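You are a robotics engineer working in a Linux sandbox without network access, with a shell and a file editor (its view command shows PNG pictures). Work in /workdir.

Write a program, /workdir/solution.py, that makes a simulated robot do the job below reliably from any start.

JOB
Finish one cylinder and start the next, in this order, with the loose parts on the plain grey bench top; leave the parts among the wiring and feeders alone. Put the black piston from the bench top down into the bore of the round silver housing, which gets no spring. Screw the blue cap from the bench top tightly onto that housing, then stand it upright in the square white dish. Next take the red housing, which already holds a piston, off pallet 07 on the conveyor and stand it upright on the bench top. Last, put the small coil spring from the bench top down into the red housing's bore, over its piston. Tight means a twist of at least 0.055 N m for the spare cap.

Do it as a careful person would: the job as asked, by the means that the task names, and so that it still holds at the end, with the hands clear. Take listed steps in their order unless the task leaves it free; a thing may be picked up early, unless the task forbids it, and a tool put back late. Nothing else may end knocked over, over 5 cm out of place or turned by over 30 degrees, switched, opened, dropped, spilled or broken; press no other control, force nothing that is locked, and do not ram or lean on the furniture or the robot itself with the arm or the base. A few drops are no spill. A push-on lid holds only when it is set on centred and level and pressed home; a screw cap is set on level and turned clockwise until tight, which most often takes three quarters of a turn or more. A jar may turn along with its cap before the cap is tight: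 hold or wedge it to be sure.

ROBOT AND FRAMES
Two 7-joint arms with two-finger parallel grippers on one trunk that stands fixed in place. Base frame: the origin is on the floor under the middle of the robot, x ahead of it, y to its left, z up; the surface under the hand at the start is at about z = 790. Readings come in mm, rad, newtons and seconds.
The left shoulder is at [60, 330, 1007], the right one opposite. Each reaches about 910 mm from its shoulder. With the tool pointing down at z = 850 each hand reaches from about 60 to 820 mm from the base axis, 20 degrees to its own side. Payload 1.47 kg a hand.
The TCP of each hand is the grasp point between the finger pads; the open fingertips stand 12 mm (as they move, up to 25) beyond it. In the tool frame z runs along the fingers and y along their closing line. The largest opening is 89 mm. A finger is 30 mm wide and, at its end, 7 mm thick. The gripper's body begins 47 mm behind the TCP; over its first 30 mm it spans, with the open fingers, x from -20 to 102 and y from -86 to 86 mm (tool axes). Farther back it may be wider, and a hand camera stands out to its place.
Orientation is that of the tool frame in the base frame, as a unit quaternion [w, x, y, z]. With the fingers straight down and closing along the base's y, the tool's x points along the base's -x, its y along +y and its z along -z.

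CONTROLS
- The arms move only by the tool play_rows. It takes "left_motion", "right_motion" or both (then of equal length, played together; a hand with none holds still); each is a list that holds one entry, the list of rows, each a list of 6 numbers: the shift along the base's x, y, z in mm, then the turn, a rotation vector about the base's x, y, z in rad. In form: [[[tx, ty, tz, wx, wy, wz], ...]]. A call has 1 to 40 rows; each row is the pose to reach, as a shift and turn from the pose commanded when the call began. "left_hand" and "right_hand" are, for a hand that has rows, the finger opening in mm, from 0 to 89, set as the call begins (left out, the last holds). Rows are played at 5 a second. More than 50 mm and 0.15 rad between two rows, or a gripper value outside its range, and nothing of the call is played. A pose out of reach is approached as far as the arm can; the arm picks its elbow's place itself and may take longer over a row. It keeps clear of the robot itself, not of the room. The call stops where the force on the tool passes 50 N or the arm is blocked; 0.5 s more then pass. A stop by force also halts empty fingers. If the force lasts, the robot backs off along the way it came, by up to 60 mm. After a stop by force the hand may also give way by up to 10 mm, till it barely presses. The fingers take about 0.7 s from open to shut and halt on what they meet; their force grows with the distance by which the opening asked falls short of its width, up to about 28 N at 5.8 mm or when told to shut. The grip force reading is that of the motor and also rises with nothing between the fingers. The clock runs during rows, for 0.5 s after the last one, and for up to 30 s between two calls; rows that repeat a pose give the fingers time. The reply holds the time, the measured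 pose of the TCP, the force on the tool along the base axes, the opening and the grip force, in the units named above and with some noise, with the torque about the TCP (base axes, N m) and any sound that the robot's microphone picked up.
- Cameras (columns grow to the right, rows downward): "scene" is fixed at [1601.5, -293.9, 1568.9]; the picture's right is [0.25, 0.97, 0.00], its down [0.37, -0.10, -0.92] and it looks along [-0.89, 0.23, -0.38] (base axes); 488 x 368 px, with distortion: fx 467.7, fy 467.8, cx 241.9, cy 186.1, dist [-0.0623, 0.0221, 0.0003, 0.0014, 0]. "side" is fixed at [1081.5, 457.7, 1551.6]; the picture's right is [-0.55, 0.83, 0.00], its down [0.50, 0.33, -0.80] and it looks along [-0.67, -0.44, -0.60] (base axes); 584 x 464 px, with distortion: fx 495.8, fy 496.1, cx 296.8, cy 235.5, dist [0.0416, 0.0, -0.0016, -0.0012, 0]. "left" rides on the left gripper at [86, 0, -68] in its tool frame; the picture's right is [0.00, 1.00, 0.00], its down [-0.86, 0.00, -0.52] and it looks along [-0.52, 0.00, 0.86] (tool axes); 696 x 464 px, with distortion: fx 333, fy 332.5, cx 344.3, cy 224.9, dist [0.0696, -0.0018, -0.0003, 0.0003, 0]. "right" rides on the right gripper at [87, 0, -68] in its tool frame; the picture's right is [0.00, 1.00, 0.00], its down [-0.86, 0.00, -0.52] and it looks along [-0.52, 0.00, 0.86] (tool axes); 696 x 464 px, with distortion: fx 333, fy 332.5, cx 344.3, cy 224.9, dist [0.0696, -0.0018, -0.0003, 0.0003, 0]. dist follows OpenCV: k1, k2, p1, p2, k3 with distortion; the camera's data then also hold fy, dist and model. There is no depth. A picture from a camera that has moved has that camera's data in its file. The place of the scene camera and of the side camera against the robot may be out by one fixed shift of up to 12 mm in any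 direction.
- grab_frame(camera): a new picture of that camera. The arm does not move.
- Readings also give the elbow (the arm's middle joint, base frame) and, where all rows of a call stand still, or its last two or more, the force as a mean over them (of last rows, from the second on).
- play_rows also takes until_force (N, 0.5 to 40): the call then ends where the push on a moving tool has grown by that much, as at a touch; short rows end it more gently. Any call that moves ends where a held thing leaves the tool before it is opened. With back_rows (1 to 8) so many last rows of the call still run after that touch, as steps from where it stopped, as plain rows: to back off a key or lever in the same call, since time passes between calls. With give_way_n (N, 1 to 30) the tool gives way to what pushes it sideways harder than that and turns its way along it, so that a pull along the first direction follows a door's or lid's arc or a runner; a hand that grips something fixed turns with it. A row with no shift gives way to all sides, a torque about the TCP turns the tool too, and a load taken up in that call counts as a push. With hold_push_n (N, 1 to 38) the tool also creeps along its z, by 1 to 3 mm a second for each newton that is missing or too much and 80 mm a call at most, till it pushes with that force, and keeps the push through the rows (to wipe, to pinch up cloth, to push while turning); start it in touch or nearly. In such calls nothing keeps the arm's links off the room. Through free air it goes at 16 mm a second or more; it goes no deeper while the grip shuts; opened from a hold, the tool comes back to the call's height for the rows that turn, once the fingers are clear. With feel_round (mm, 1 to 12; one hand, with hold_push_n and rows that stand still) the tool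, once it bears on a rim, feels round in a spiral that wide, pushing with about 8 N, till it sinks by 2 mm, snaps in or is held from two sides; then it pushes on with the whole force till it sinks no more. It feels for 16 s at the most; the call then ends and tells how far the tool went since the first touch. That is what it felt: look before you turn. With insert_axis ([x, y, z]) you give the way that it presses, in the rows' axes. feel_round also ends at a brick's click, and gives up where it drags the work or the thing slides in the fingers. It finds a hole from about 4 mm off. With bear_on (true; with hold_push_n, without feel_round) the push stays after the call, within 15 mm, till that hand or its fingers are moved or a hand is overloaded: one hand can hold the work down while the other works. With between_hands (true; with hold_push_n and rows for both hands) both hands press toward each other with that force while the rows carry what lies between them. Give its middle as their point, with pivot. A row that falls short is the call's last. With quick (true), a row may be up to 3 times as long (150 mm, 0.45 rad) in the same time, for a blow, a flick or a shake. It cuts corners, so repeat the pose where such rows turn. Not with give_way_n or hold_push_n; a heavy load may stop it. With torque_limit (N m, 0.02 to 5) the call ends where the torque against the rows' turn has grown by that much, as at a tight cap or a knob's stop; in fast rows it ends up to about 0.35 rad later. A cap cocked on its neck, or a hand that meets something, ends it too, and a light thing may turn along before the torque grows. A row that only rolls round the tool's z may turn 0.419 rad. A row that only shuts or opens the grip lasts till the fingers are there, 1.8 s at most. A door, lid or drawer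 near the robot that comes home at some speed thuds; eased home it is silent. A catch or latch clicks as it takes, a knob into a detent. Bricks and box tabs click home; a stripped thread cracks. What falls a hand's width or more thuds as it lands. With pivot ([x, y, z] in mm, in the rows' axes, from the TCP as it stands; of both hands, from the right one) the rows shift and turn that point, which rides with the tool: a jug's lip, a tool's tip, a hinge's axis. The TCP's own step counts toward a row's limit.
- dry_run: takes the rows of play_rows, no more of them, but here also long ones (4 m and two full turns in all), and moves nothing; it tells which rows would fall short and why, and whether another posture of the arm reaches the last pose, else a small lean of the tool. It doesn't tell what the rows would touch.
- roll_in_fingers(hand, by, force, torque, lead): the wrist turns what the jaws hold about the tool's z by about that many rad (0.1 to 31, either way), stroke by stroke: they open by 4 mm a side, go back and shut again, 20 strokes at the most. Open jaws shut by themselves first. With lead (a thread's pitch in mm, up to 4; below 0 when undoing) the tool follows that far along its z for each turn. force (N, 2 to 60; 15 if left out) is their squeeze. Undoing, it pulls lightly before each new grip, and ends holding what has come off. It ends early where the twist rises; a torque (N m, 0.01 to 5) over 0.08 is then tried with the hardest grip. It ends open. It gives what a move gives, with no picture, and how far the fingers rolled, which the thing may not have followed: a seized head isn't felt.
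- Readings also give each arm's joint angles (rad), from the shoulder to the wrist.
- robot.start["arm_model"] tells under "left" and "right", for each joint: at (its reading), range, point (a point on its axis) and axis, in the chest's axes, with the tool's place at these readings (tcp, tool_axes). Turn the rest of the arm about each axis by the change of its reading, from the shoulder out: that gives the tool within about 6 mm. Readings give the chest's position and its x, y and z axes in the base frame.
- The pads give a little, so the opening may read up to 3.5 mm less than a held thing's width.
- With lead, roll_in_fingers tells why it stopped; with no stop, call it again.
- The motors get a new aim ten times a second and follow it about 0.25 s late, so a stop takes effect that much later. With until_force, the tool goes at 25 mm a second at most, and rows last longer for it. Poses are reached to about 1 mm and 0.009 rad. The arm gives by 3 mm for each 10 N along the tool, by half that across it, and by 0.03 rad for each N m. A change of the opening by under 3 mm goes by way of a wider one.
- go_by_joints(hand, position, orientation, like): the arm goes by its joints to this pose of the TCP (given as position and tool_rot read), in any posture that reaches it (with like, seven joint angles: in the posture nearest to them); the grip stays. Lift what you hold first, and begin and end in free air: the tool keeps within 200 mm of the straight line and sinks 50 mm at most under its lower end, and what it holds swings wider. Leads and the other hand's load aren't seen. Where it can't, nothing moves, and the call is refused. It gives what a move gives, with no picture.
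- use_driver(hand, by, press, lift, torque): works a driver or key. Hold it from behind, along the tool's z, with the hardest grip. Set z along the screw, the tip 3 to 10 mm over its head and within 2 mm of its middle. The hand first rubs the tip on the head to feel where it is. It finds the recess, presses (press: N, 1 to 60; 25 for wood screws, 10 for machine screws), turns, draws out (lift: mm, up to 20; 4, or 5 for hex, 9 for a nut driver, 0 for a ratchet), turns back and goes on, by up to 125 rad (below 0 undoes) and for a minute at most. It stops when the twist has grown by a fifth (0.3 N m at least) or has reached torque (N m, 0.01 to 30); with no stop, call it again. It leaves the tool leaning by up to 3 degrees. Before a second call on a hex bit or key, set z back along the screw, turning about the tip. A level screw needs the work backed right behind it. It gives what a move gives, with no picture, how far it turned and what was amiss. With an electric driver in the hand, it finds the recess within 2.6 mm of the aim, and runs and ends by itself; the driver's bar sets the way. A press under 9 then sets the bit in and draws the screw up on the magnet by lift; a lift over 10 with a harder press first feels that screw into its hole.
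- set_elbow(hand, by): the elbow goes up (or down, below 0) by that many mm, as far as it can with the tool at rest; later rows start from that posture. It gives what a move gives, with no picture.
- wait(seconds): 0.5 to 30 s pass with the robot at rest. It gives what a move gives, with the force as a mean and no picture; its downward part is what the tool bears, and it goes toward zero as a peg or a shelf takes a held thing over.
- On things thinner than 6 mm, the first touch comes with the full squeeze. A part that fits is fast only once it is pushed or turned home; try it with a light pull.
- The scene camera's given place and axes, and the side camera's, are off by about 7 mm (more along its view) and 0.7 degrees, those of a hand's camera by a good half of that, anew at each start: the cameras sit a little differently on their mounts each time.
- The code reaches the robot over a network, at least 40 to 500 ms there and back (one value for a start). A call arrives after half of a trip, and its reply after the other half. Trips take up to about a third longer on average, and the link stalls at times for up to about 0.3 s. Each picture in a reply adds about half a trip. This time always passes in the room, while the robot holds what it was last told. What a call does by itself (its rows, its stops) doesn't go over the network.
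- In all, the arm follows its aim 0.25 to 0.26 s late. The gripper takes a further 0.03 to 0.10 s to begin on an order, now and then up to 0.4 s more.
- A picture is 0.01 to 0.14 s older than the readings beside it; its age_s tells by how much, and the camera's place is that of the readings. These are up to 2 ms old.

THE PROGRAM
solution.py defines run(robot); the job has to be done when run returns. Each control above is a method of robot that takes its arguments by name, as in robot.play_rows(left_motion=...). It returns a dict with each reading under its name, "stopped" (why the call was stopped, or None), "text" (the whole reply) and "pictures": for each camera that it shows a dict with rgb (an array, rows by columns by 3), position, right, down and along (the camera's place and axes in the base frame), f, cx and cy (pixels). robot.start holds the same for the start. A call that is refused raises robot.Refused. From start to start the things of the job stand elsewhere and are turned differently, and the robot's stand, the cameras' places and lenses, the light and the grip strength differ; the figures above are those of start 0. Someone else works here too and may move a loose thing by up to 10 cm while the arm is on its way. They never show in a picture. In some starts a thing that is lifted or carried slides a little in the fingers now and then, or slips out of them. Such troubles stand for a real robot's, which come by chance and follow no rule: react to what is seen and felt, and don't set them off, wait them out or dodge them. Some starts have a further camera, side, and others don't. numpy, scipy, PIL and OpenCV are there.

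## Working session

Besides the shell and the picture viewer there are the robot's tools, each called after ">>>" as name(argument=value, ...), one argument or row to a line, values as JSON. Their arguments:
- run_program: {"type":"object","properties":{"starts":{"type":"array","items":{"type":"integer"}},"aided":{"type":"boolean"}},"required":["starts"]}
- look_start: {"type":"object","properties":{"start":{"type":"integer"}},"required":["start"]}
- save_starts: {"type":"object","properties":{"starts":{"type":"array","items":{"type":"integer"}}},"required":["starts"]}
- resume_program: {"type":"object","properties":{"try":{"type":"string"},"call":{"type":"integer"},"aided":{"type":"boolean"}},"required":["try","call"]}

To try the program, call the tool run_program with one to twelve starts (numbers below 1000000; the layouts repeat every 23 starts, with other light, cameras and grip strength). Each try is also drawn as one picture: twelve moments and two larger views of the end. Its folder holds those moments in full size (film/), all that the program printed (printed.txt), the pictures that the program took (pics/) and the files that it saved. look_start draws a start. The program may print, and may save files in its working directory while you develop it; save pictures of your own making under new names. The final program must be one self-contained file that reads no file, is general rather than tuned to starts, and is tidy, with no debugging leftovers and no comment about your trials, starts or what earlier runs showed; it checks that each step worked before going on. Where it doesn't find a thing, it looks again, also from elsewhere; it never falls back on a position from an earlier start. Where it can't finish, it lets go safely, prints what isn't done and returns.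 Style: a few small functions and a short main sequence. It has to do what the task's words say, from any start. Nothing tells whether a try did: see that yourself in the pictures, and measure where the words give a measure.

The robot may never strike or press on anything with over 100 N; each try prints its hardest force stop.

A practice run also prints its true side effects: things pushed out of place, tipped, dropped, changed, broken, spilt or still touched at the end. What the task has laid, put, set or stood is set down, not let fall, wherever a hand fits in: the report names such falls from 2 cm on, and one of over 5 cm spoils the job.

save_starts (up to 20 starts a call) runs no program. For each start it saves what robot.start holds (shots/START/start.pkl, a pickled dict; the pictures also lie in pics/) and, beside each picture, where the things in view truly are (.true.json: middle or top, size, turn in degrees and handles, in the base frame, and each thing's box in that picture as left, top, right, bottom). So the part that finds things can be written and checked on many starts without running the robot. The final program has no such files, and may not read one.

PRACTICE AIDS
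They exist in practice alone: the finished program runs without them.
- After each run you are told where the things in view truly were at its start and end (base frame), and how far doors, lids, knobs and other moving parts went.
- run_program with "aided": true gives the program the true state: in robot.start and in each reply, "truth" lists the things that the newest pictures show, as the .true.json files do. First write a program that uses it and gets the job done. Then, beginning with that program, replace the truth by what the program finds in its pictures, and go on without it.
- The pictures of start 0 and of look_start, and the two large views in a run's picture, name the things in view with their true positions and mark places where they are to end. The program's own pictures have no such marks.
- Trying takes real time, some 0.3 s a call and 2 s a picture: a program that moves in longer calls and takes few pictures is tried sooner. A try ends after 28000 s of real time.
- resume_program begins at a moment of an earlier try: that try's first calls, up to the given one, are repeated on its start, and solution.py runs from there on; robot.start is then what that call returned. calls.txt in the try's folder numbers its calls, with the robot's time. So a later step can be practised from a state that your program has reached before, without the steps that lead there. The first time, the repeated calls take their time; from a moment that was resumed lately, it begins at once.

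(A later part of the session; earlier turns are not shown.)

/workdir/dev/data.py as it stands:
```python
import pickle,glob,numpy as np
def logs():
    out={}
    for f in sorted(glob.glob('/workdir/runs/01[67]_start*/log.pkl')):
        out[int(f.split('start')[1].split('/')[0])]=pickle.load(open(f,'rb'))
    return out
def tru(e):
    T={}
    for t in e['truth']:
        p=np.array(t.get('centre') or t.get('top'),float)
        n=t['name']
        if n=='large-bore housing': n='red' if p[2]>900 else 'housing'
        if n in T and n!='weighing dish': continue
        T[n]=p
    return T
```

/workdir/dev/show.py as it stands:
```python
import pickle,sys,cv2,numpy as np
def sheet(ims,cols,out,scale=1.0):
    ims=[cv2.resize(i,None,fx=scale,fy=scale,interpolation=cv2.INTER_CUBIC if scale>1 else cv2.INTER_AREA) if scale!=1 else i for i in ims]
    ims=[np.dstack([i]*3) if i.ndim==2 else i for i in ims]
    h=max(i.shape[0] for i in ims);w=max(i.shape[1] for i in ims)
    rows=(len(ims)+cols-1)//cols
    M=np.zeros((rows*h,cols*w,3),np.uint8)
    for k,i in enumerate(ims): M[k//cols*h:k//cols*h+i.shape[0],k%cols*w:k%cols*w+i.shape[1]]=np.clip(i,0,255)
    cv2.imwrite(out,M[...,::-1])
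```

View /workdir/v/a.png

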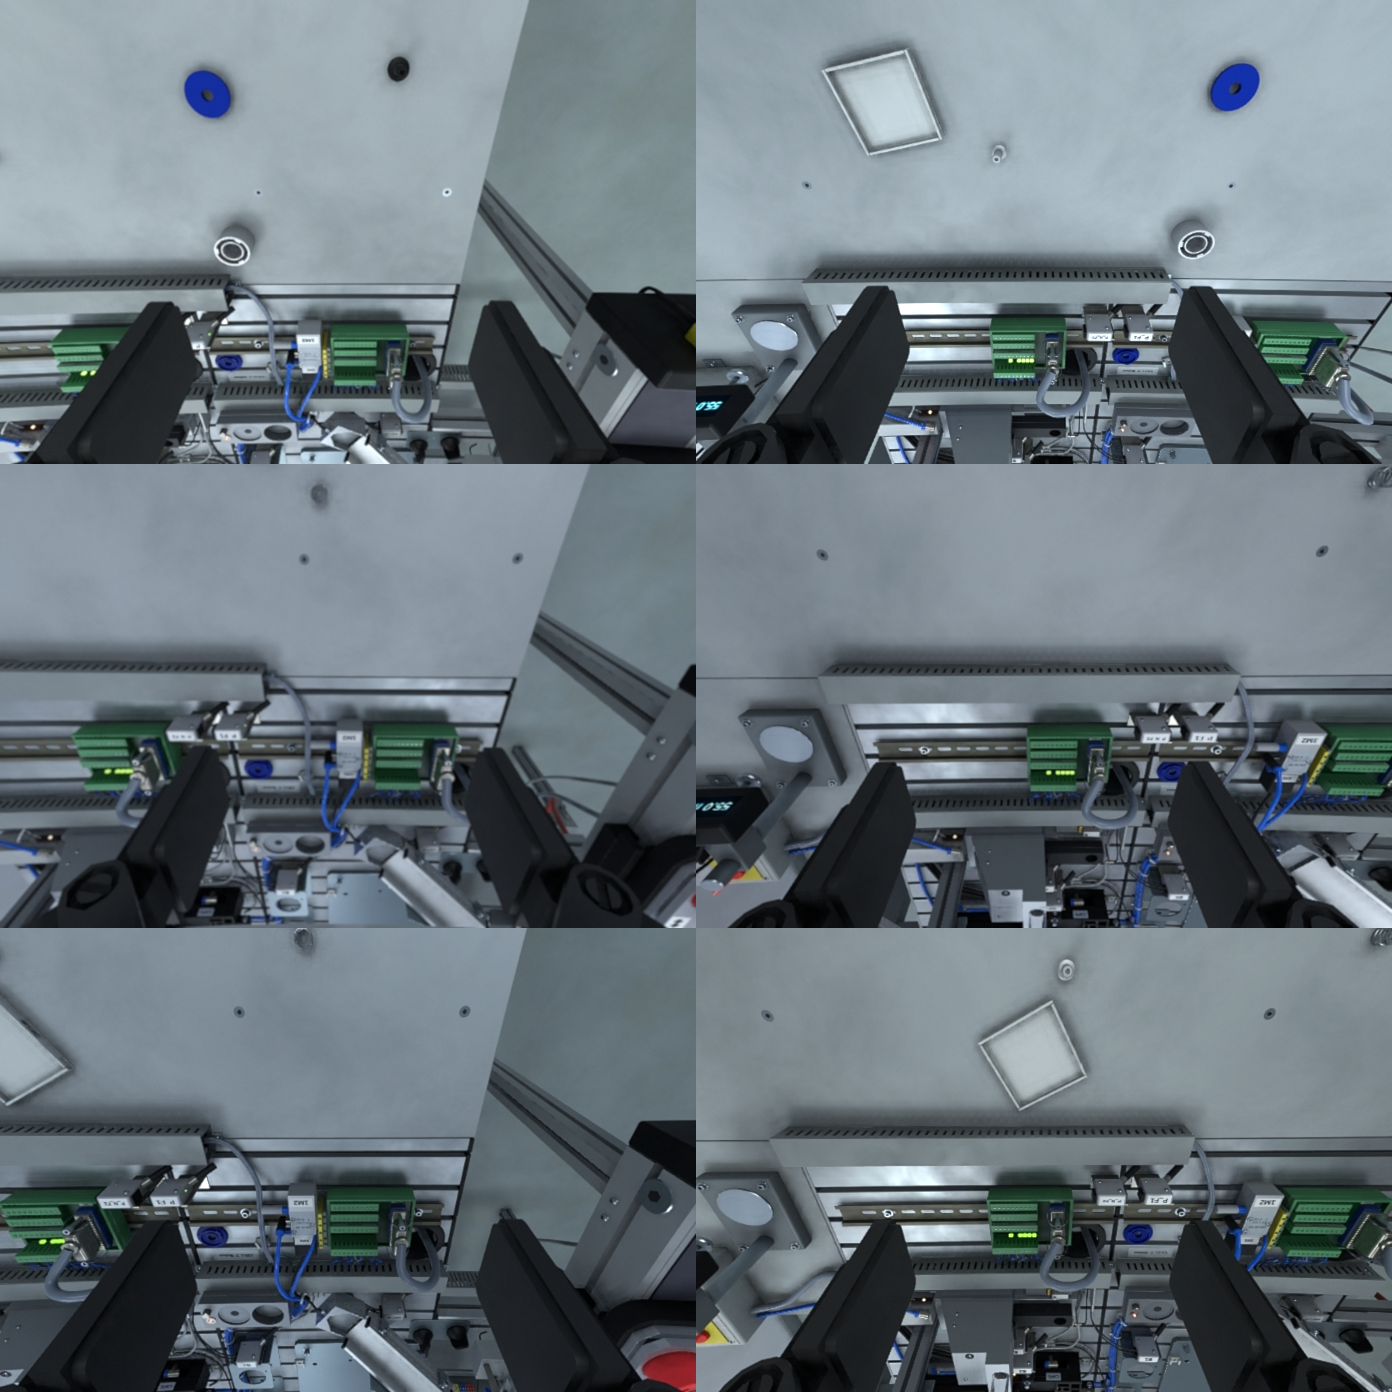

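```bash
cd /workdir; cat > dev/vis0.py <<'E'
import numpy as np,cv2
def project(pic,P):
    d=np.asarray(P,float)-pic['position']
    z=np.maximum(d@pic['along'],1e-3)
    x,y=d@pic['right']/z,d@pic['down']/z
    k1,k2,p1,p2,k3=pic['dist']
    r=np.minimum(x*x+y*y,4)
    s=1+r*(k1+r*(k2+r*k3))
    u=x*s+2*p1*x*y+p2*(r+2*x*x);v=y*s+p1*(r+2*y*y)+2*p2*x*y
    return np.stack([pic['f']*u+pic['cx'],pic['fy']*v+pic['cy']],-1)
def ortho(pic,c,z,half,res,img=None):
    t=np.arange(-round(half/res),round(half/res)+1)*res
    X,Y=np.meshgrid(c[0]+t,c[1]+t,indexing='ij')
    uv=project(pic,np.stack([X,Y,np.full_like(X,z)],-1)).astype(np.float32)
    return cv2.remap(pic['rgb'] if img is None else img,uv[...,0],uv[...,1],cv2.INTER_CUBIC)
E
python3 - <<'E'
import sys;sys.path.insert(0,'dev')
from data import *;from show import sheet;from vis0 import *
L=logs()
for name,tag,z in [('housing','housing silver',815),('coil spring','coil spring',807),('large piston','large piston',794)]:
    ims=[]
    for k in L:
        for e in L[k]:
            if e['tag'].startswith(tag):
                T=tru(e)
                if name in T: ims.append(ortho(e['pic'],T[name],z,32,0.3))
    sheet(ims,6,f'v/{name[:4]}.png')
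E
```

```text
(no output)
```

View /workdir/v/hous.png

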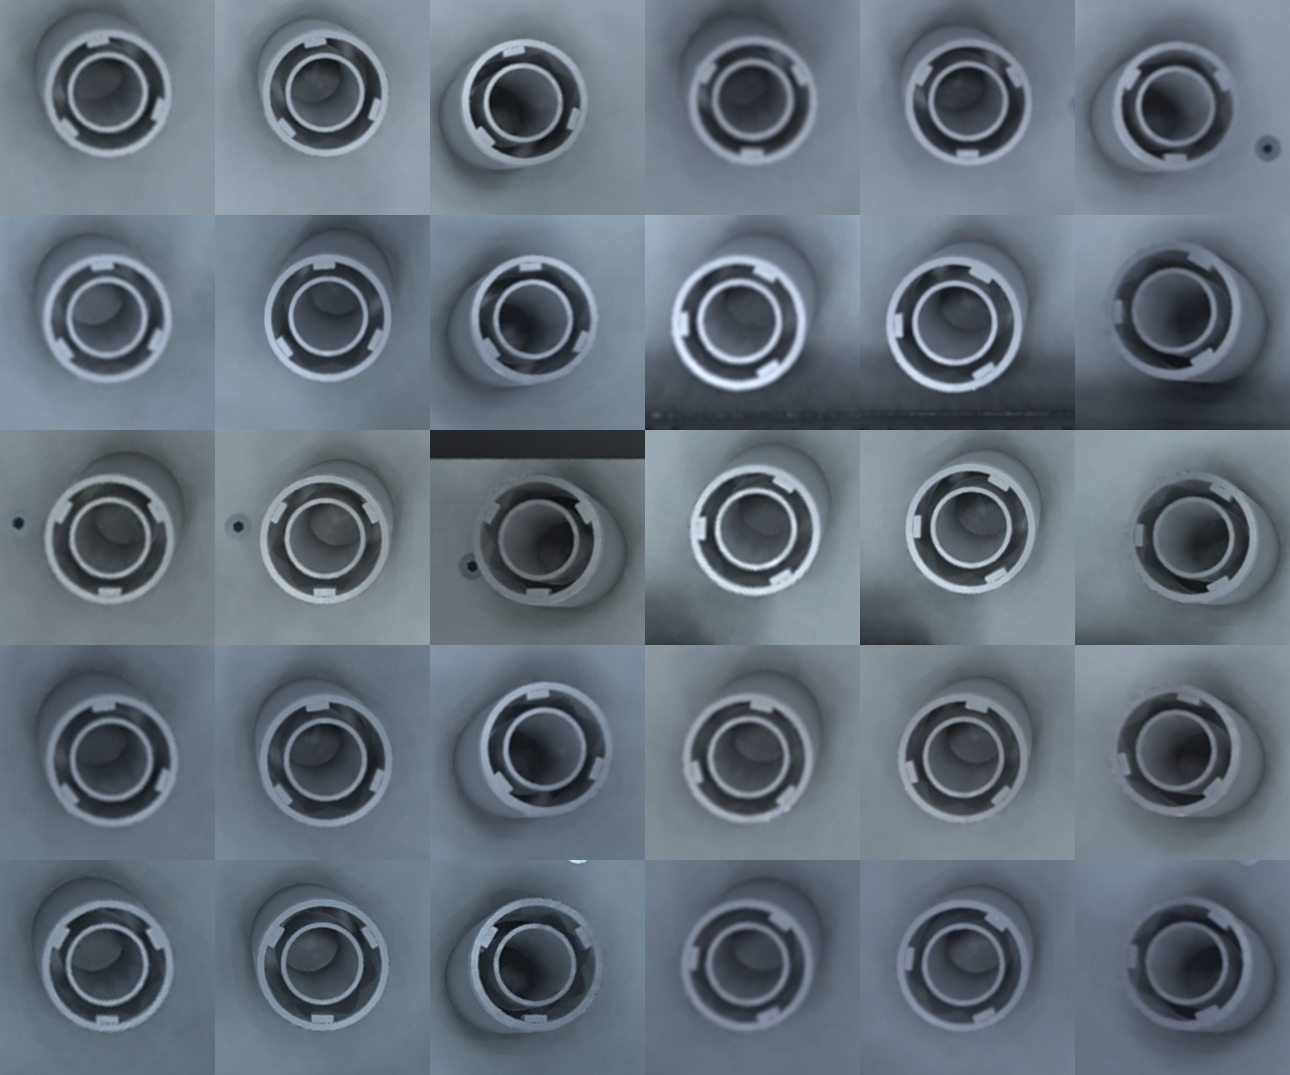

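View /workdir/v/coil.png

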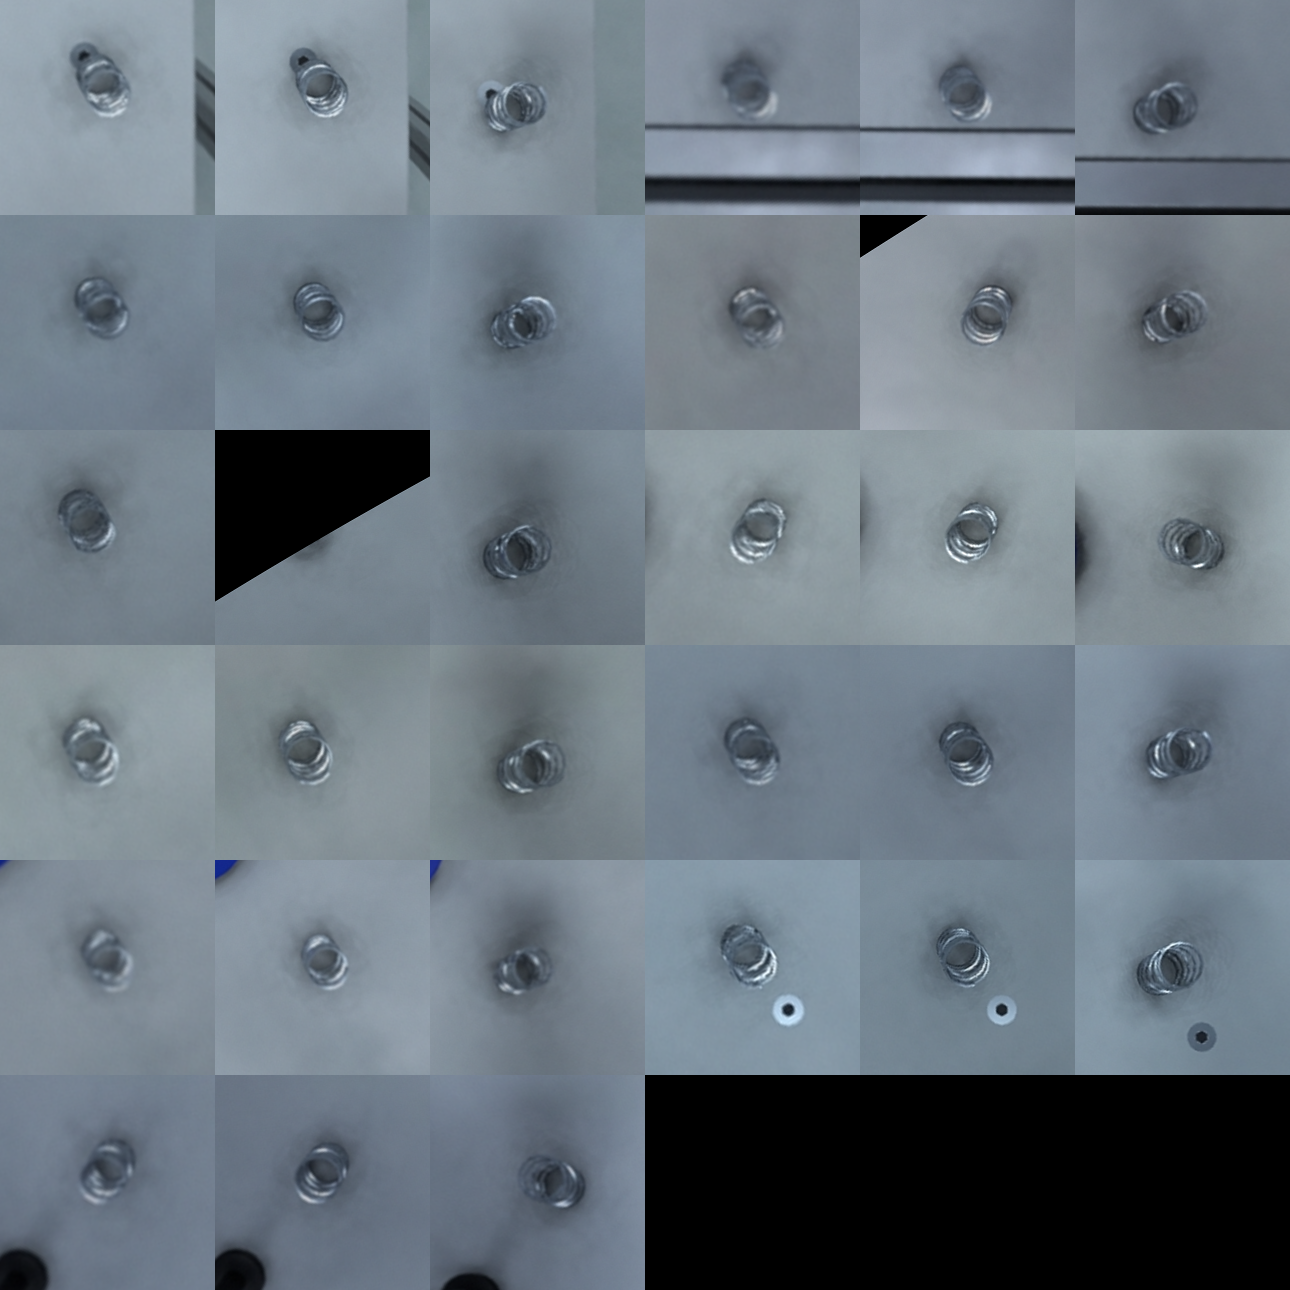

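View /workdir/v/larg.png

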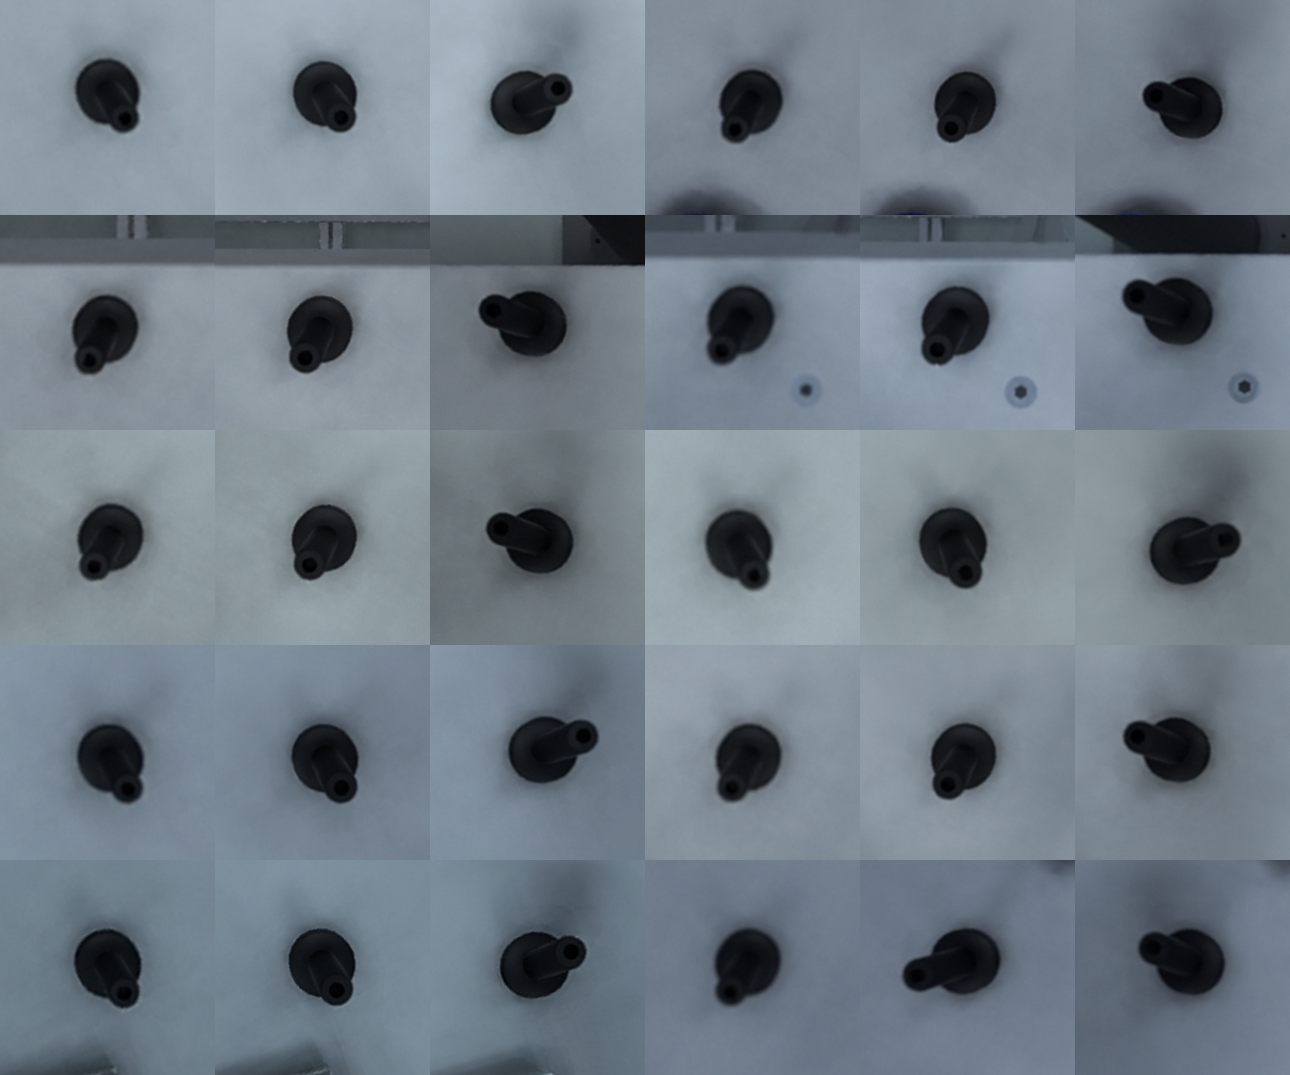

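```bash
cd /workdir; python3 - <<'E'
import sys;sys.path.insert(0,'dev')
from data import *;from show import sheet;from vis0 import *
L=logs()
ims=[]
for name,tag,z,h,res in [('weighing dish','weighing dish',800,64,.6),('red','red',986,32,.3),('small piston','small piston',794,32,.3),('spare cap','cal',798,32,.3)]:
    n=0
    for k in L:
        for e in L[k]:
            if e['tag']==tag or (name=='weighing dish' and e['tag'].startswith(tag)):
                T=tru(e)
                if name in T and n<(14 if name in('red','weighing dish') else 7): ims.append(ortho(e['pic'],T[name],z,h,res));n+=1
sheet(ims,7,'v/a.png')
E
```

```text
(no output)
```

View /workdir/v/a.png

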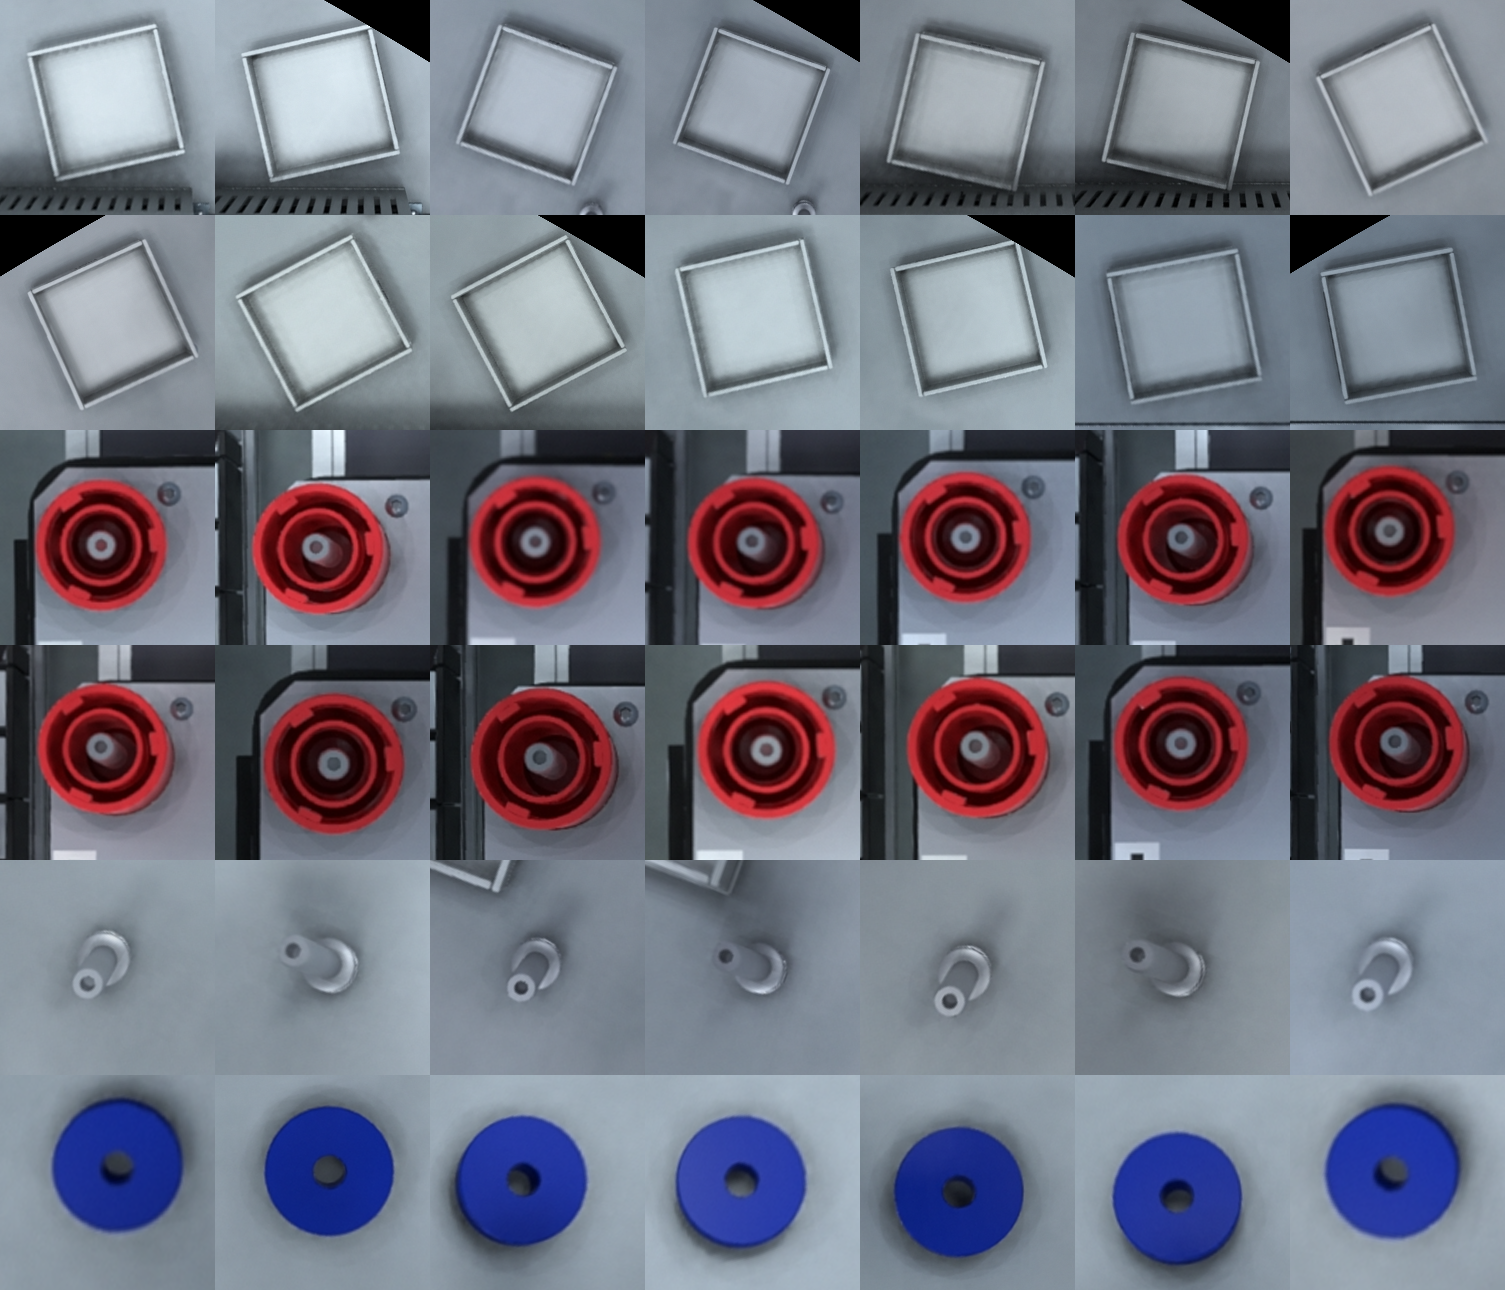

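```bash
cd /workdir; cat > dev/vis1.py <<'E'
import numpy as np,cv2
from scipy.optimize import least_squares
from scipy.spatial.transform import Rotation as Rot
from vis0 import project
np.set_printoptions(precision=2,suppress=True,linewidth=200)
RINGS=[(-.3,20,0,25),(1,20,25,25),(-1,17.75,25,25),(1,12,25,25),(-.7,10.5,25,25)]
SHAPES={
 'piston':('grey',4,[(-1,10,0,3.5),(-1,4.35,0,24)]),
 'housing':('grey',25,RINGS),
 'cap':('blue',8,[(1,20,4,8),(0,3.5,4,4)]),
 'red':('grey',25,RINGS),
 'spring':('grain',8,[(1,7,0,17)]),
 'dish':('grey',10,[(1,40,10,10),(-1,37,10,10),(.7,36,3,3)]),
}
def blur(a,s): return cv2.GaussianBlur(a,(0,0),s)
def channel(pic,name):
    if name not in pic:
        r,g,b=np.moveaxis(pic['rgb'].astype(np.float32),2,0)
        grey=(r+g+b)/3
        if name=='grey': v=grey/np.median(grey[:250])
        if name=='blue': v=(b-(r+g)/2)/100
        if name=='blue2': v=(b-(r+g)/2)/(grey+10)
        if name=='red': v=(r-(b+g)/2)/100
        if name=='grain':
            l=np.log(grey+10);v=np.abs(blur(l,.7)-blur(l,1.5))*20
        pic[name]=v
    return pic[name]
def grid(c,z,half,res):
    t=np.arange(-round(half/res),round(half/res)+1)*res
    X,Y=np.meshgrid(c[0]+t,c[1]+t,indexing='ij')
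    return np.stack([X,Y,np.full_like(X,z)],-1)
def rectify(pic,ch,P):
    uv=project(pic,P).astype(np.float32)
    return cv2.remap(channel(pic,ch),uv[...,0],uv[...,1],cv2.INTER_CUBIC,borderMode=cv2.BORDER_REPLICATE)
def draw(pic,P,foot,layers,res,angle=None):
    eye=pic['position'];ray=(P-eye)[...,:2]/(P[0,0,2]-eye[2])
    out=np.zeros(P.shape[:2],np.float32)
    for v,r,z0,z1 in layers:
        a=eye[:2]+ray*(foot[2]+z0-eye[2])-foot[:2]
        t=np.clip(-(a*ray).sum(-1)/((ray*ray).sum(-1)+1e-9),0,z1-z0)
        a=a+ray*t[...,None]
        if angle is None: d=np.hypot(a[...,0],a[...,1])
        else: d=np.abs(a@np.array([[np.cos(angle),-np.sin(angle)],[np.sin(angle),np.cos(angle)]])).max(-1)
        out+=np.clip((r-d)/res+.5,0,1)*(v-out)
    return out
def match(pic,kind,foot,half,res,s1=.6,s2=2.0,floor=.01,angle=None,dbg=None):
    ch,h,layers=SHAPES[kind];foot=np.array(foot,float)
    size=layers[0][1]*(1.42 if kind=='dish' else 1)+14
    n=round(size/res);m=round(half/res)
    P=grid(foot,foot[2]+h,(n+m)*res,res)
    band=lambda a:blur(a,s1/res)-blur(a,s2/res)
    T=band(draw(pic,P[m:-m,m:-m],foot,layers,res,angle))
    I=band(rectify(pic,ch,P))
    W=np.float32(blur(np.abs(T),1/res)>.08*np.abs(T).max())
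    T=T*W
    num=cv2.matchTemplate(I,T,cv2.TM_CCORR)
    den=np.sqrt((np.maximum(cv2.matchTemplate(I*I,W,cv2.TM_CCORR),0)+floor**2*W.sum())*(T*T).sum())
    S=num/den
    i,j=np.unravel_index(np.argmax(S[1:-1,1:-1]),(2*m-1,2*m-1));i+=1;j+=1
    sub=lambda a,b,c:np.clip(.5*(a-c)/min(a-2*b+c,-1e-9),-1,1)
    d=np.array([i+sub(*S[i-1:i+2,j])-m,j+sub(*S[i,j-1:j+2])-m,0])*res
    if dbg is not None: dbg+= [I,T]
    return foot+d,S[i,j],num[i,j]/(T*T).sum()
def corrected(pic,d):
    A=np.stack([pic['right'],pic['down'],pic['along']],1)
    u,_,vt=np.linalg.svd(A);A=u@vt
    B=A@Rot.from_rotvec(d[3:]).as_matrix()
    return dict(pic,position=pic['position']+A@d[:3],right=B[:,0],down=B[:,1],along=B[:,2])
def calibrate(pics,guess):
    rays=[]
    for p in pics:
        f=match(p,'cap',guess,10,.5)[0];f,s,_=match(p,'cap',f,2,.25)
        v=f+[0,0,7]-p['position'];rays.append(np.array([v@p[k] for k in('right','down','along')]))
    def res(x):
        out=[]
        for p,r in zip(pics,rays):
            q=corrected(p,x[:6]);v=r[0]*q['right']+r[1]*q['down']+r[2]*q['along']
            out.append((q['position']+v*(guess[2]+7-q['position'][2])/v[2])[:2]-x[6:])
        return np.r_[np.ravel(out)/.1,x[:3]/3,x[3:6]/.006]
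    s=least_squares(res,np.r_[np.zeros(6),guess[:2]],x_scale=[1,1,1,.005,.005,.005,1,1])
    return s.x[:6],s.x[6:],s.fun[:-6]*.1
E
cat > dev/t1.py <<'E'
import sys;sys.path.insert(0,'/workdir/dev')
from data import *;from vis1 import *
import vis1,pickle
L=logs();C={}
for k in L:
    for h in('left','right'):
        E=[e for e in L[k] if e['tag']=='cal' and e['hand']==h]
        g=np.r_[tru(E[0])['spare cap'][:2],790]
        d,c,r=calibrate([e['pic'] for e in E],g)
        C[k,h]=d
        print(k,h,d[:3],np.degrees(d[3:]),c-g[:2],'rms %.2f max %.2f'%(r.std(),abs(r).max()))
pickle.dump(C,open('/workdir/dev/cal.pkl','wb'))
E
time python3 dev/t1.py
```

```text
1 left [-2.67  2.52 -1.22] [-0.09  0.03  0.36] [-0.09  0.11] rms 0.15 max 0.21
1 right [1.9  0.48 2.73] [-0.25 -0.08 -0.19] [ 0.1  -0.66] rms 0.10 max 0.25
17 left [-0.68  1.13 -1.36] [ 0.01 -0.16 -0.27] [0.17 0.05] rms 0.14 max 0.25
17 right [ 0.76 -1.29 -5.97] [-0.4   0.05  0.14] [ 0.74 -0.42] rms 0.24 max 0.47
8 left [-0.26  0.57 -1.52] [ 0.05 -0.13  0.16] [-0.08 -0.23] rms 0.15 max 0.32
8 right [-0.78 -0.79  0.25] [ 0.36  0.03 -0.12] [ 0.49 -0.66] rms 0.08 max 0.13
11 left [-3.44 -1.76 -3.14] [0.12 0.29 0.09] [ 0.59 -0.11] rms 0.14 max 0.29
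11 right [ 2.02 -3.34  4.45] [-0.24  0.12 -0.12] [-0.35 -0.71] rms 0.02 max 0.05
20 left [1.85 2.78 9.94] [ 0.25  0.42 -0.01] [-0.24 -0.26] rms 0.14 max 0.28
20 right [-0.62 -0.31 -0.45] [-0.05  0.06  0.02] [0.26 0.05] rms 0.07 max 0.11
3 left [ 4.25 -0.1   6.38] [ 0.46 -0.09  0.09] [-0.09 -0.54] rms 0.05 max 0.10
3 right [0.44 3.   1.73] [ 0.47  0.11 -0.15] [-0.34  0.22] rms 0.06 max 0.12
33 left [ 0.13 -2.23  1.88] [ 0.27 -0.1   0.11] [-0.01 -0.46] rms 0.05 max 0.09
33 right [-2.81 -6.4  -4.28] [ 0.23  0.2  -0.13] [0.38 0.12] rms 0.07 max 0.17
4 left [-0.73 -4.41 -9.79] [-0.86 -0.08 -0.39] [0.95 0.25] rms 0.16 max 0.26
4 right [-0.06 -1.35 -1.5 ] [ 0.27 -0.01  0.26] [-0.23 -0.44] rms 0.08 max 0.16
45 left [-0.64  0.81  2.8 ] [0.43 0.06 0.06] [-0.49 -0.18] rms 0.11 max 0.25
45 right [-0.13  1.49 -1.74] [0.02 0.16 0.43] [0.19 0.02] rms 0.26 max 0.64
5 left [-4.54  0.49 15.48] [0.11 1.17 0.49] [-0.52  0.89] rms 0.36 max 0.89
5 right [ 1.09 -0.65  2.48] [-0.11  0.39 -0.19] [0.61 0.22] rms 0.07 max 0.12
real	0m24.079s
user	0m8.729s
sys	0m13.663s
```

```bash
cd /workdir; cat > dev/t2.py <<'E'
import sys;sys.path.insert(0,'/workdir/dev')
from data import *;from vis1 import *
import pickle
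cv2.setNumThreads(1)
L=logs();C=pickle.load(open('/workdir/dev/cal.pkl','rb'))
for kind,tag,name in [('housing','housing silver','housing'),('piston','large piston','large piston'),('spring','coil spring','coil spring'),('red','red','red')]:
    print(kind)
    for k in L:
        s=''
        for e in L[k]:
            if e['tag'].startswith(tag) and name in tru(e) and e['tag']!='red far':
                p=corrected(e['pic'],C[k,e['hand']]);g=np.r_[tru(e)[name][:2],961 if kind=='red' else 790]
                kw=dict(s1=1.,s2=5) if kind=='spring' else {}
                f=match(p,kind,g,10,.5,**kw)[0];f,sc,a=match(p,kind,f,2,.25,**kw)
                s+='  %5.2f %5.2f s%.2f a%.2f |'%(*(f-g)[:2],sc,a)
        print('%3d'%k,s)
E
time OMP_NUM_THREADS=1 python3 dev/t2.py
```

```text
housing
  1   -0.77 -0.41 s0.73 a0.27 |  -0.93  0.05 s0.73 a0.26 |  -0.00 -0.42 s0.70 a0.27 |
 17   -0.73 -0.50 s0.72 a0.25 |  -0.48 -0.18 s0.71 a0.26 |   0.43 -0.40 s0.66 a0.20 |
  8   -0.85 -0.53 s0.72 a0.26 |  -1.15  0.75 s0.73 a0.32 |  -0.45 -0.55 s0.71 a0.31 |
 11   -1.08 -0.65 s0.75 a0.35 |  -0.88 -0.49 s0.74 a0.34 |  -0.37 -0.46 s0.66 a0.20 |
 20   -0.09  0.51 s0.74 a0.37 |  -0.14  0.51 s0.74 a0.28 |   0.41  0.68 s0.67 a0.22 |
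  3   -0.68  0.82 s0.75 a0.34 |  -0.66  0.46 s0.76 a0.31 |  -0.16  0.88 s0.67 a0.18 |
 33   -0.62 -0.58 s0.75 a0.27 |  -0.32 -0.58 s0.75 a0.26 |   0.29 -0.72 s0.69 a0.25 |
  4   -0.89  0.14 s0.75 a0.27 |  -0.57 -0.05 s0.75 a0.24 |   0.11  0.27 s0.70 a0.18 |
 45   -0.96 -0.60 s0.74 a0.29 |  -0.67 -0.35 s0.73 a0.26 |  -0.20 -0.47 s0.69 a0.25 |
  5    0.30  0.60 s0.73 a0.24 |   0.11  0.44 s0.73 a0.23 |   0.77  0.80 s0.65 a0.17 |
piston
  1   -0.60 -0.34 s0.85 a0.50 |  -0.37  0.15 s0.90 a0.52 |  -0.31 -0.09 s0.88 a0.46 |
 17   -1.33  0.59 s0.78 a0.47 |  -1.97  0.88 s0.79 a0.46 |   1.23  2.77 s0.74 a0.40 |
  8    0.18 -0.45 s0.88 a0.81 |   0.54 -0.70 s0.90 a0.60 |   0.25  0.01 s0.86 a0.49 |
 11   -0.72 -0.65 s0.85 a0.67 |  -0.71 -0.67 s0.89 a0.63 |  -0.33 -0.36 s0.85 a0.49 |
 20    0.14  0.44 s0.88 a0.65 |   0.07  0.13 s0.91 a0.56 |   0.57  0.34 s0.87 a0.50 |
  3   -0.23 -0.80 s0.86 a0.45 |  -0.32 -0.55 s0.90 a0.48 |   0.14 -0.69 s0.88 a0.42 |
 33   -0.48 -0.69 s0.86 a0.49 |  -0.31 -0.54 s0.89 a0.49 |   0.18 -0.52 s0.89 a0.47 |
  4   -0.37 -0.03 s0.88 a0.60 |  -0.49 -0.06 s0.91 a0.55 |  -0.10  0.01 s0.87 a0.50 |
 45   -0.79 -0.18 s0.91 a0.54 |  -0.57 -0.27 s0.92 a0.55 |  -0.41 -0.09 s0.90 a0.49 |
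  5    0.34  0.40 s0.85 a0.45 |   0.04  1.10 s0.87 a0.48 |   0.15  1.16 s0.86 a0.40 |
spring
  1   -2.61 -1.95 s0.57 a0.80 |  -1.50 -0.50 s0.59 a0.88 |  -0.40 -0.30 s0.57 a0.73 |
 17    5.97  8.65 s0.25 a0.44 |   4.98  2.31 s0.25 a0.43 |  -0.17 -1.42 s0.65 a0.72 |
  8   -1.04 -1.00 s0.71 a0.70 |  -0.39 -0.47 s0.72 a0.85 |  -1.35 -0.35 s0.71 a0.82 |
 11   -0.67 -0.91 s0.77 a0.82 |  -0.55  0.43 s0.78 a0.99 |   0.42 -0.74 s0.74 a0.86 |
 20   -1.11 -0.23 s0.69 a0.77 |   0.81 -0.47 s0.32 a0.26 |   0.06 -1.51 s0.72 a0.89 |   0.46 -0.31 s0.68 a1.08 |   0.48 -0.46 s0.69 a1.34 |   1.33  0.89 s0.67 a0.85 |
  3   -0.88 -0.29 s0.71 a0.96 |  -0.12 -0.14 s0.68 a1.01 |   0.25 -1.34 s0.67 a0.76 |
 33   -0.56 -0.46 s0.68 a0.89 |   0.32 -0.24 s0.70 a1.01 |   0.33 -0.55 s0.72 a1.01 |
  4   -1.35 -0.56 s0.77 a0.65 |  -2.49 -1.15 s0.75 a0.79 |   2.44 -3.97 s0.67 a0.63 |
 45   -1.95 -0.48 s0.64 a1.31 |  -0.85 -0.48 s0.68 a1.35 |  -0.20 -0.80 s0.73 a1.12 |
  5    0.99  0.33 s0.72 a0.78 |   0.63  0.03 s0.69 a0.88 |   1.17  2.01 s0.57 a0.63 |
red
  1   -0.08  0.53 s0.61 a0.18 |   0.40  0.93 s0.63 a0.18 |
 17    0.67  0.52 s0.64 a0.20 |   0.65  1.16 s0.68 a0.20 |
  8   -0.08 -0.02 s0.60 a0.19 |  -0.09  0.57 s0.63 a0.19 |
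 11    0.69  0.13 s0.64 a0.20 |   0.83  0.59 s0.68 a0.20 |
 20    0.30  0.06 s0.60 a0.19 |   0.02  0.44 s0.63 a0.20 |
  3    0.16 -0.15 s0.62 a0.19 |   0.02 -0.02 s0.64 a0.19 |
 33    0.38 -0.47 s0.62 a0.20 |   0.27  0.38 s0.64 a0.20 |
  4    3.26  0.48 s0.57 a0.16 |   4.17  1.48 s0.61 a0.17 |
 45   -0.25  0.31 s0.58 a0.18 |  -0.23  0.74 s0.61 a0.17 |
  5   -0.87  1.57 s0.56 a0.18 |  -0.61  2.63 s0.59 a0.19 |
real	0m9.747s
user	0m8.311s
sys	0m1.011s
```

```bash
cd /workdir; cat > dev/t3.py <<'E'
import sys;sys.path.insert(0,'/workdir/dev')
from data import *;from vis1 import *
import vis1,pickle
cv2.setNumThreads(1)
L=logs();C=pickle.load(open('/workdir/dev/cal.pkl','rb'))
for k,h in [(5,'left'),(4,'left'),(17,'right'),(45,'right'),(3,'left'),(11,'right')]:
    E=[e for e in L[k] if e['tag']=='cal' and e['hand']==h]
    g=np.r_[tru(E[0])['spare cap'][:2],790]
    print(k,h,C[k,h], E[0]['pic']['f'],E[0]['pic']['dist'])
    for e in E:
        p=corrected(e['pic'],C[k,h])
        f=match(p,'cap',g,10,.5)[0];f,s,a=match(p,'cap',f,2,.25)
        best=[]
        for r in np.arange(18,22,.25):
            SHAPES['c2']=('blue',8,[(1,r,4,8)]);best.append((match(p,'c2',f,1,.25)[1],r))
        print('   ',(f-g)[:2],'s %.2f a %.2f'%(s,a),'age',p['age_s'],'r',max(best)[1],project(p,g+[0,0,8]).round(),e['pos'],tru(e)['spare cap'])
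E
time OMP_NUM_THREADS=1 python3 dev/t3.py
```

```text
5 left [-4.54  0.49 15.48  0.    0.02  0.01] 333.0 [ 0.07 -0.   -0.    0.    0.  ]
    [-0.6  1.1] s 0.57 a 0.34 age 0.04 r 19.0 [250. 221.] [410.4  34.  929.4] [450. -20. 794.]
    [ 0.47 -0.43] s 0.74 a 0.61 age 0.04 r 19.5 [348. 130.] [495.3 -11.9 864.4] [450. -20. 794.]
    [0.62 1.01] s 0.70 a 0.52 age 0.029 r 19.25 [439. 234.] [489.8 -12.8 864.7] [450. -20. 794.]
    [-0.5   1.29] s 0.80 a 0.58 age 0.028 r 19.5 [471. 122.] [513.2  22.2 930.4] [450. -20. 794.]
    [-1.46  0.16] s 0.70 a 0.47 age 0.037 r 19.25 [267. 126.] [410.3 -57.  864.7] [450. -20. 794.]
    [-0.86  0.95] s 0.65 a 0.43 age 0.023 r 19.25 [349. 234.] [449.7 -19.8 864.2] [450. -20. 794.]
4 left [-0.73 -4.41 -9.79 -0.01 -0.   -0.01] 333.0 [ 0.07 -0.   -0.    0.    0.  ]
    [-1.1   0.83] s 0.56 a 0.29 age 0.092 r 18.75 [259. 219.] [309.3  85.9 930.2] [350.  30. 794.]
    [-1.18 -0.01] s 0.50 a 0.38 age 0.103 r 18.75 [339. 149.] [393.6  40.8 864.9] [350.  30. 794.]
    [ 2.33 -2.31] s 0.47 a 0.28 age 0.108 r 18.75 [428. 238.] [389.8  35.8 865.7] [350.  30. 794.]
    [ 2.25 -0.52] s 0.61 a 0.34 age 0.096 r 19.0 [464. 134.] [414.5  73.8 931.4] [350.  30. 794.]
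    [ 2.77 -0.6 ] s 0.48 a 0.29 age 0.108 r 18.75 [275. 150.] [310.3  -7.6 865.1] [350.  30. 794.]
    [3.78 0.66] s 0.50 a 0.30 age 0.109 r 18.75 [346. 239.] [350.3  29.8 865.3] [350.  30. 794.]
17 right [ 0.76 -1.29 -5.97 -0.01  0.    0.  ] 333.0 [ 0.07 -0.   -0.    0.    0.  ]
    [-0.67  0.6 ] s 0.61 a 0.37 age 0.038 r 19.0 [259. 216.] [382.1  93.7 929.8] [400.  30. 794.]
    [-1.4  -0.05] s 0.56 a 0.44 age 0.025 r 19.0 [343. 140.] [446.8  21.5 864. ] [400.  30. 794.]
    [0.03 2.17] s 0.47 a 0.30 age 0.026 r 18.75 [419. 234.] [361.7  37.2 865. ] [400.  30. 794.]
    [-0.68  0.61] s 0.60 a 0.39 age 0.027 r 19.0 [453. 135.] [326.7  13.3 931.8] [400.  30. 794.]
    [ 1.99 -1.54] s 0.56 a 0.41 age 0.045 r 19.0 [273. 146.] [350.9   8.8 865.6] [400.  30. 794.]
    [ 3.05 -0.82] s 0.56 a 0.37 age 0.026 r 19.0 [341. 234.] [399.9  29.7 865.2] [400.  30. 794.]
45 right [-0.13  1.49 -1.74  0.    0.    0.01] 333.0 [ 0.07 -0.   -0.    0.    0.  ]
    [0.14 0.33] s 0.64 a 0.43 age 0.077 r 19.0 [259. 217.] [431.4  42.7 930.3] [450. -20. 794.]
    [-0.07  0.11] s 0.71 a 0.63 age 0.069 r 19.25 [347. 140.] [492.6 -29.7 867.4] [450. -20. 794.]
    [-0.07  0.71] s 0.60 a 0.39 age 0.079 r 19.0 [426. 232.] [410.3 -12.6 865.5] [450. -20. 794.]
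    [-0.16  0.38] s 0.71 a 0.51 age 0.085 r 19.25 [463. 130.] [374.3 -38.1 929.1] [450. -20. 794.]
    [ 0.37 -0.1 ] s 0.73 a 0.51 age 0.085 r 19.25 [272. 138.] [399.6 -40.5 865.1] [450. -20. 794.]
    [0.84 0.09] s 0.63 a 0.48 age 0.091 r 19.0 [343. 236.] [452.9 -21.1 865.1] [450. -20. 794.]
3 left [ 4.25 -0.1   6.38  0.01 -0.    0.  ] 333.0 [ 0.07 -0.   -0.    0.    0.  ]
    [ 0.05 -0.49] s 0.68 a 0.42 age 0.037 r 19.25 [250. 222.] [409.8  34.7 932.5] [450. -20. 794.]
    [-0.1  -0.56] s 0.80 a 0.63 age 0.019 r 19.5 [329. 141.] [494.5  -9.6 864. ] [450. -20. 794.]
    [ 0.05 -0.54] s 0.73 a 0.54 age 0.013 r 19.25 [423. 239.] [489.6 -13.3 864.7] [450. -20. 794.]
    [-0.05 -0.5 ] s 0.80 a 0.54 age 0.045 r 19.5 [458. 136.] [513.9  20.5 929.2] [450. -20. 794.]
    [-0.09 -0.54] s 0.82 a 0.60 age 0.046 r 19.5 [255. 142.] [411.3 -57.  863.9] [450. -20. 794.]
    [-0.12 -0.62] s 0.77 a 0.56 age 0.028 r 19.5 [337. 243.] [452.4 -18.5 863.9] [450. -20. 794.]
11 right [ 2.02 -3.34  4.45 -0.    0.   -0.  ] 333.0 [ 0.07 -0.   -0.    0.    0.  ]
    [-0.12 -0.85] s 0.69 a 0.45 age 0.049 r 19.25 [252. 226.] [379.4  95.  928.3] [400.  30. 794.]
    [-0.24 -0.69] s 0.77 a 0.71 age 0.041 r 19.5 [342. 147.] [443.9  21.2 865.2] [400.  30. 794.]
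    [-0.39 -0.74] s 0.66 a 0.49 age 0.05 r 19.25 [427. 238.] [359.9  36.7 865. ] [400.  30. 794.]
    [-0.32 -0.82] s 0.75 a 0.56 age 0.023 r 19.5 [459. 131.] [326.9  11.5 931.2] [400.  30. 794.]
    [-0.52 -0.67] s 0.78 a 0.62 age 0.046 r 19.5 [259. 145.] [350.8   8.  865. ] [400.  30. 794.]
    [-0.42 -0.7 ] s 0.73 a 0.59 age 0.046 r 19.25 [336. 242.] [400.5  29.6 864.1] [400.  30. 794.]
real	0m27.096s
user	0m25.340s
sys	0m1.376s
```

```bash
cd /workdir; python3 - <<'E'
import re
s=open('dev/vis1.py').read()
s=s.replace("""        if name=='blue2'""","""        R,G,B=(r/128)**2.2,(g/128)**2.2,(b/128)**2.2
        Y=(.299*r+.587*g+.114*b)
        if name=='lin': v=(Y/np.median(Y[:250]))**2.2
        if name=='luma': v=(Y/np.median(Y[:250]))
        if name=='bluelin': v=B-(R+G)/2
        if name=='blue3': v=(B-(R+G)/2)/(B+R+G+.03)
        if name=='blue2'""")
open('dev/vis1.py','w').write(s)
E
cat > dev/t4.py <<'E'
import sys;sys.path.insert(0,'/workdir/dev')
from data import *;from vis1 import *
from show import sheet
import vis1,pickle
cv2.setNumThreads(1)
L=logs();C=pickle.load(open('/workdir/dev/cal.pkl','rb'))
ims=[]
for k,h in [(5,'left'),(4,'left'),(17,'right'),(3,'left')]:
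    E=[e for e in L[k] if e['tag']=='cal' and e['hand']==h]
    g=np.r_[tru(E[0])['spare cap'][:2],790]
    for e in E[1],E[5]:
        p=e['pic'];u,v=project(p,g+[0,0,8]).astype(int)
        row=[p['rgb'][v-70:v+70,u-70:u+70]]
        for ch in['luma','lin','blue','bluelin','blue2','blue3']:
            a=channel(p,ch)[v-70:v+70,u-70:u+70];row.append((a-a.min())/np.ptp(a)*255)
        ims+=row
sheet(ims[:42],7,'v/a.png',1.6)
E
python3 dev/t4.py
```

```text
(no output)
```

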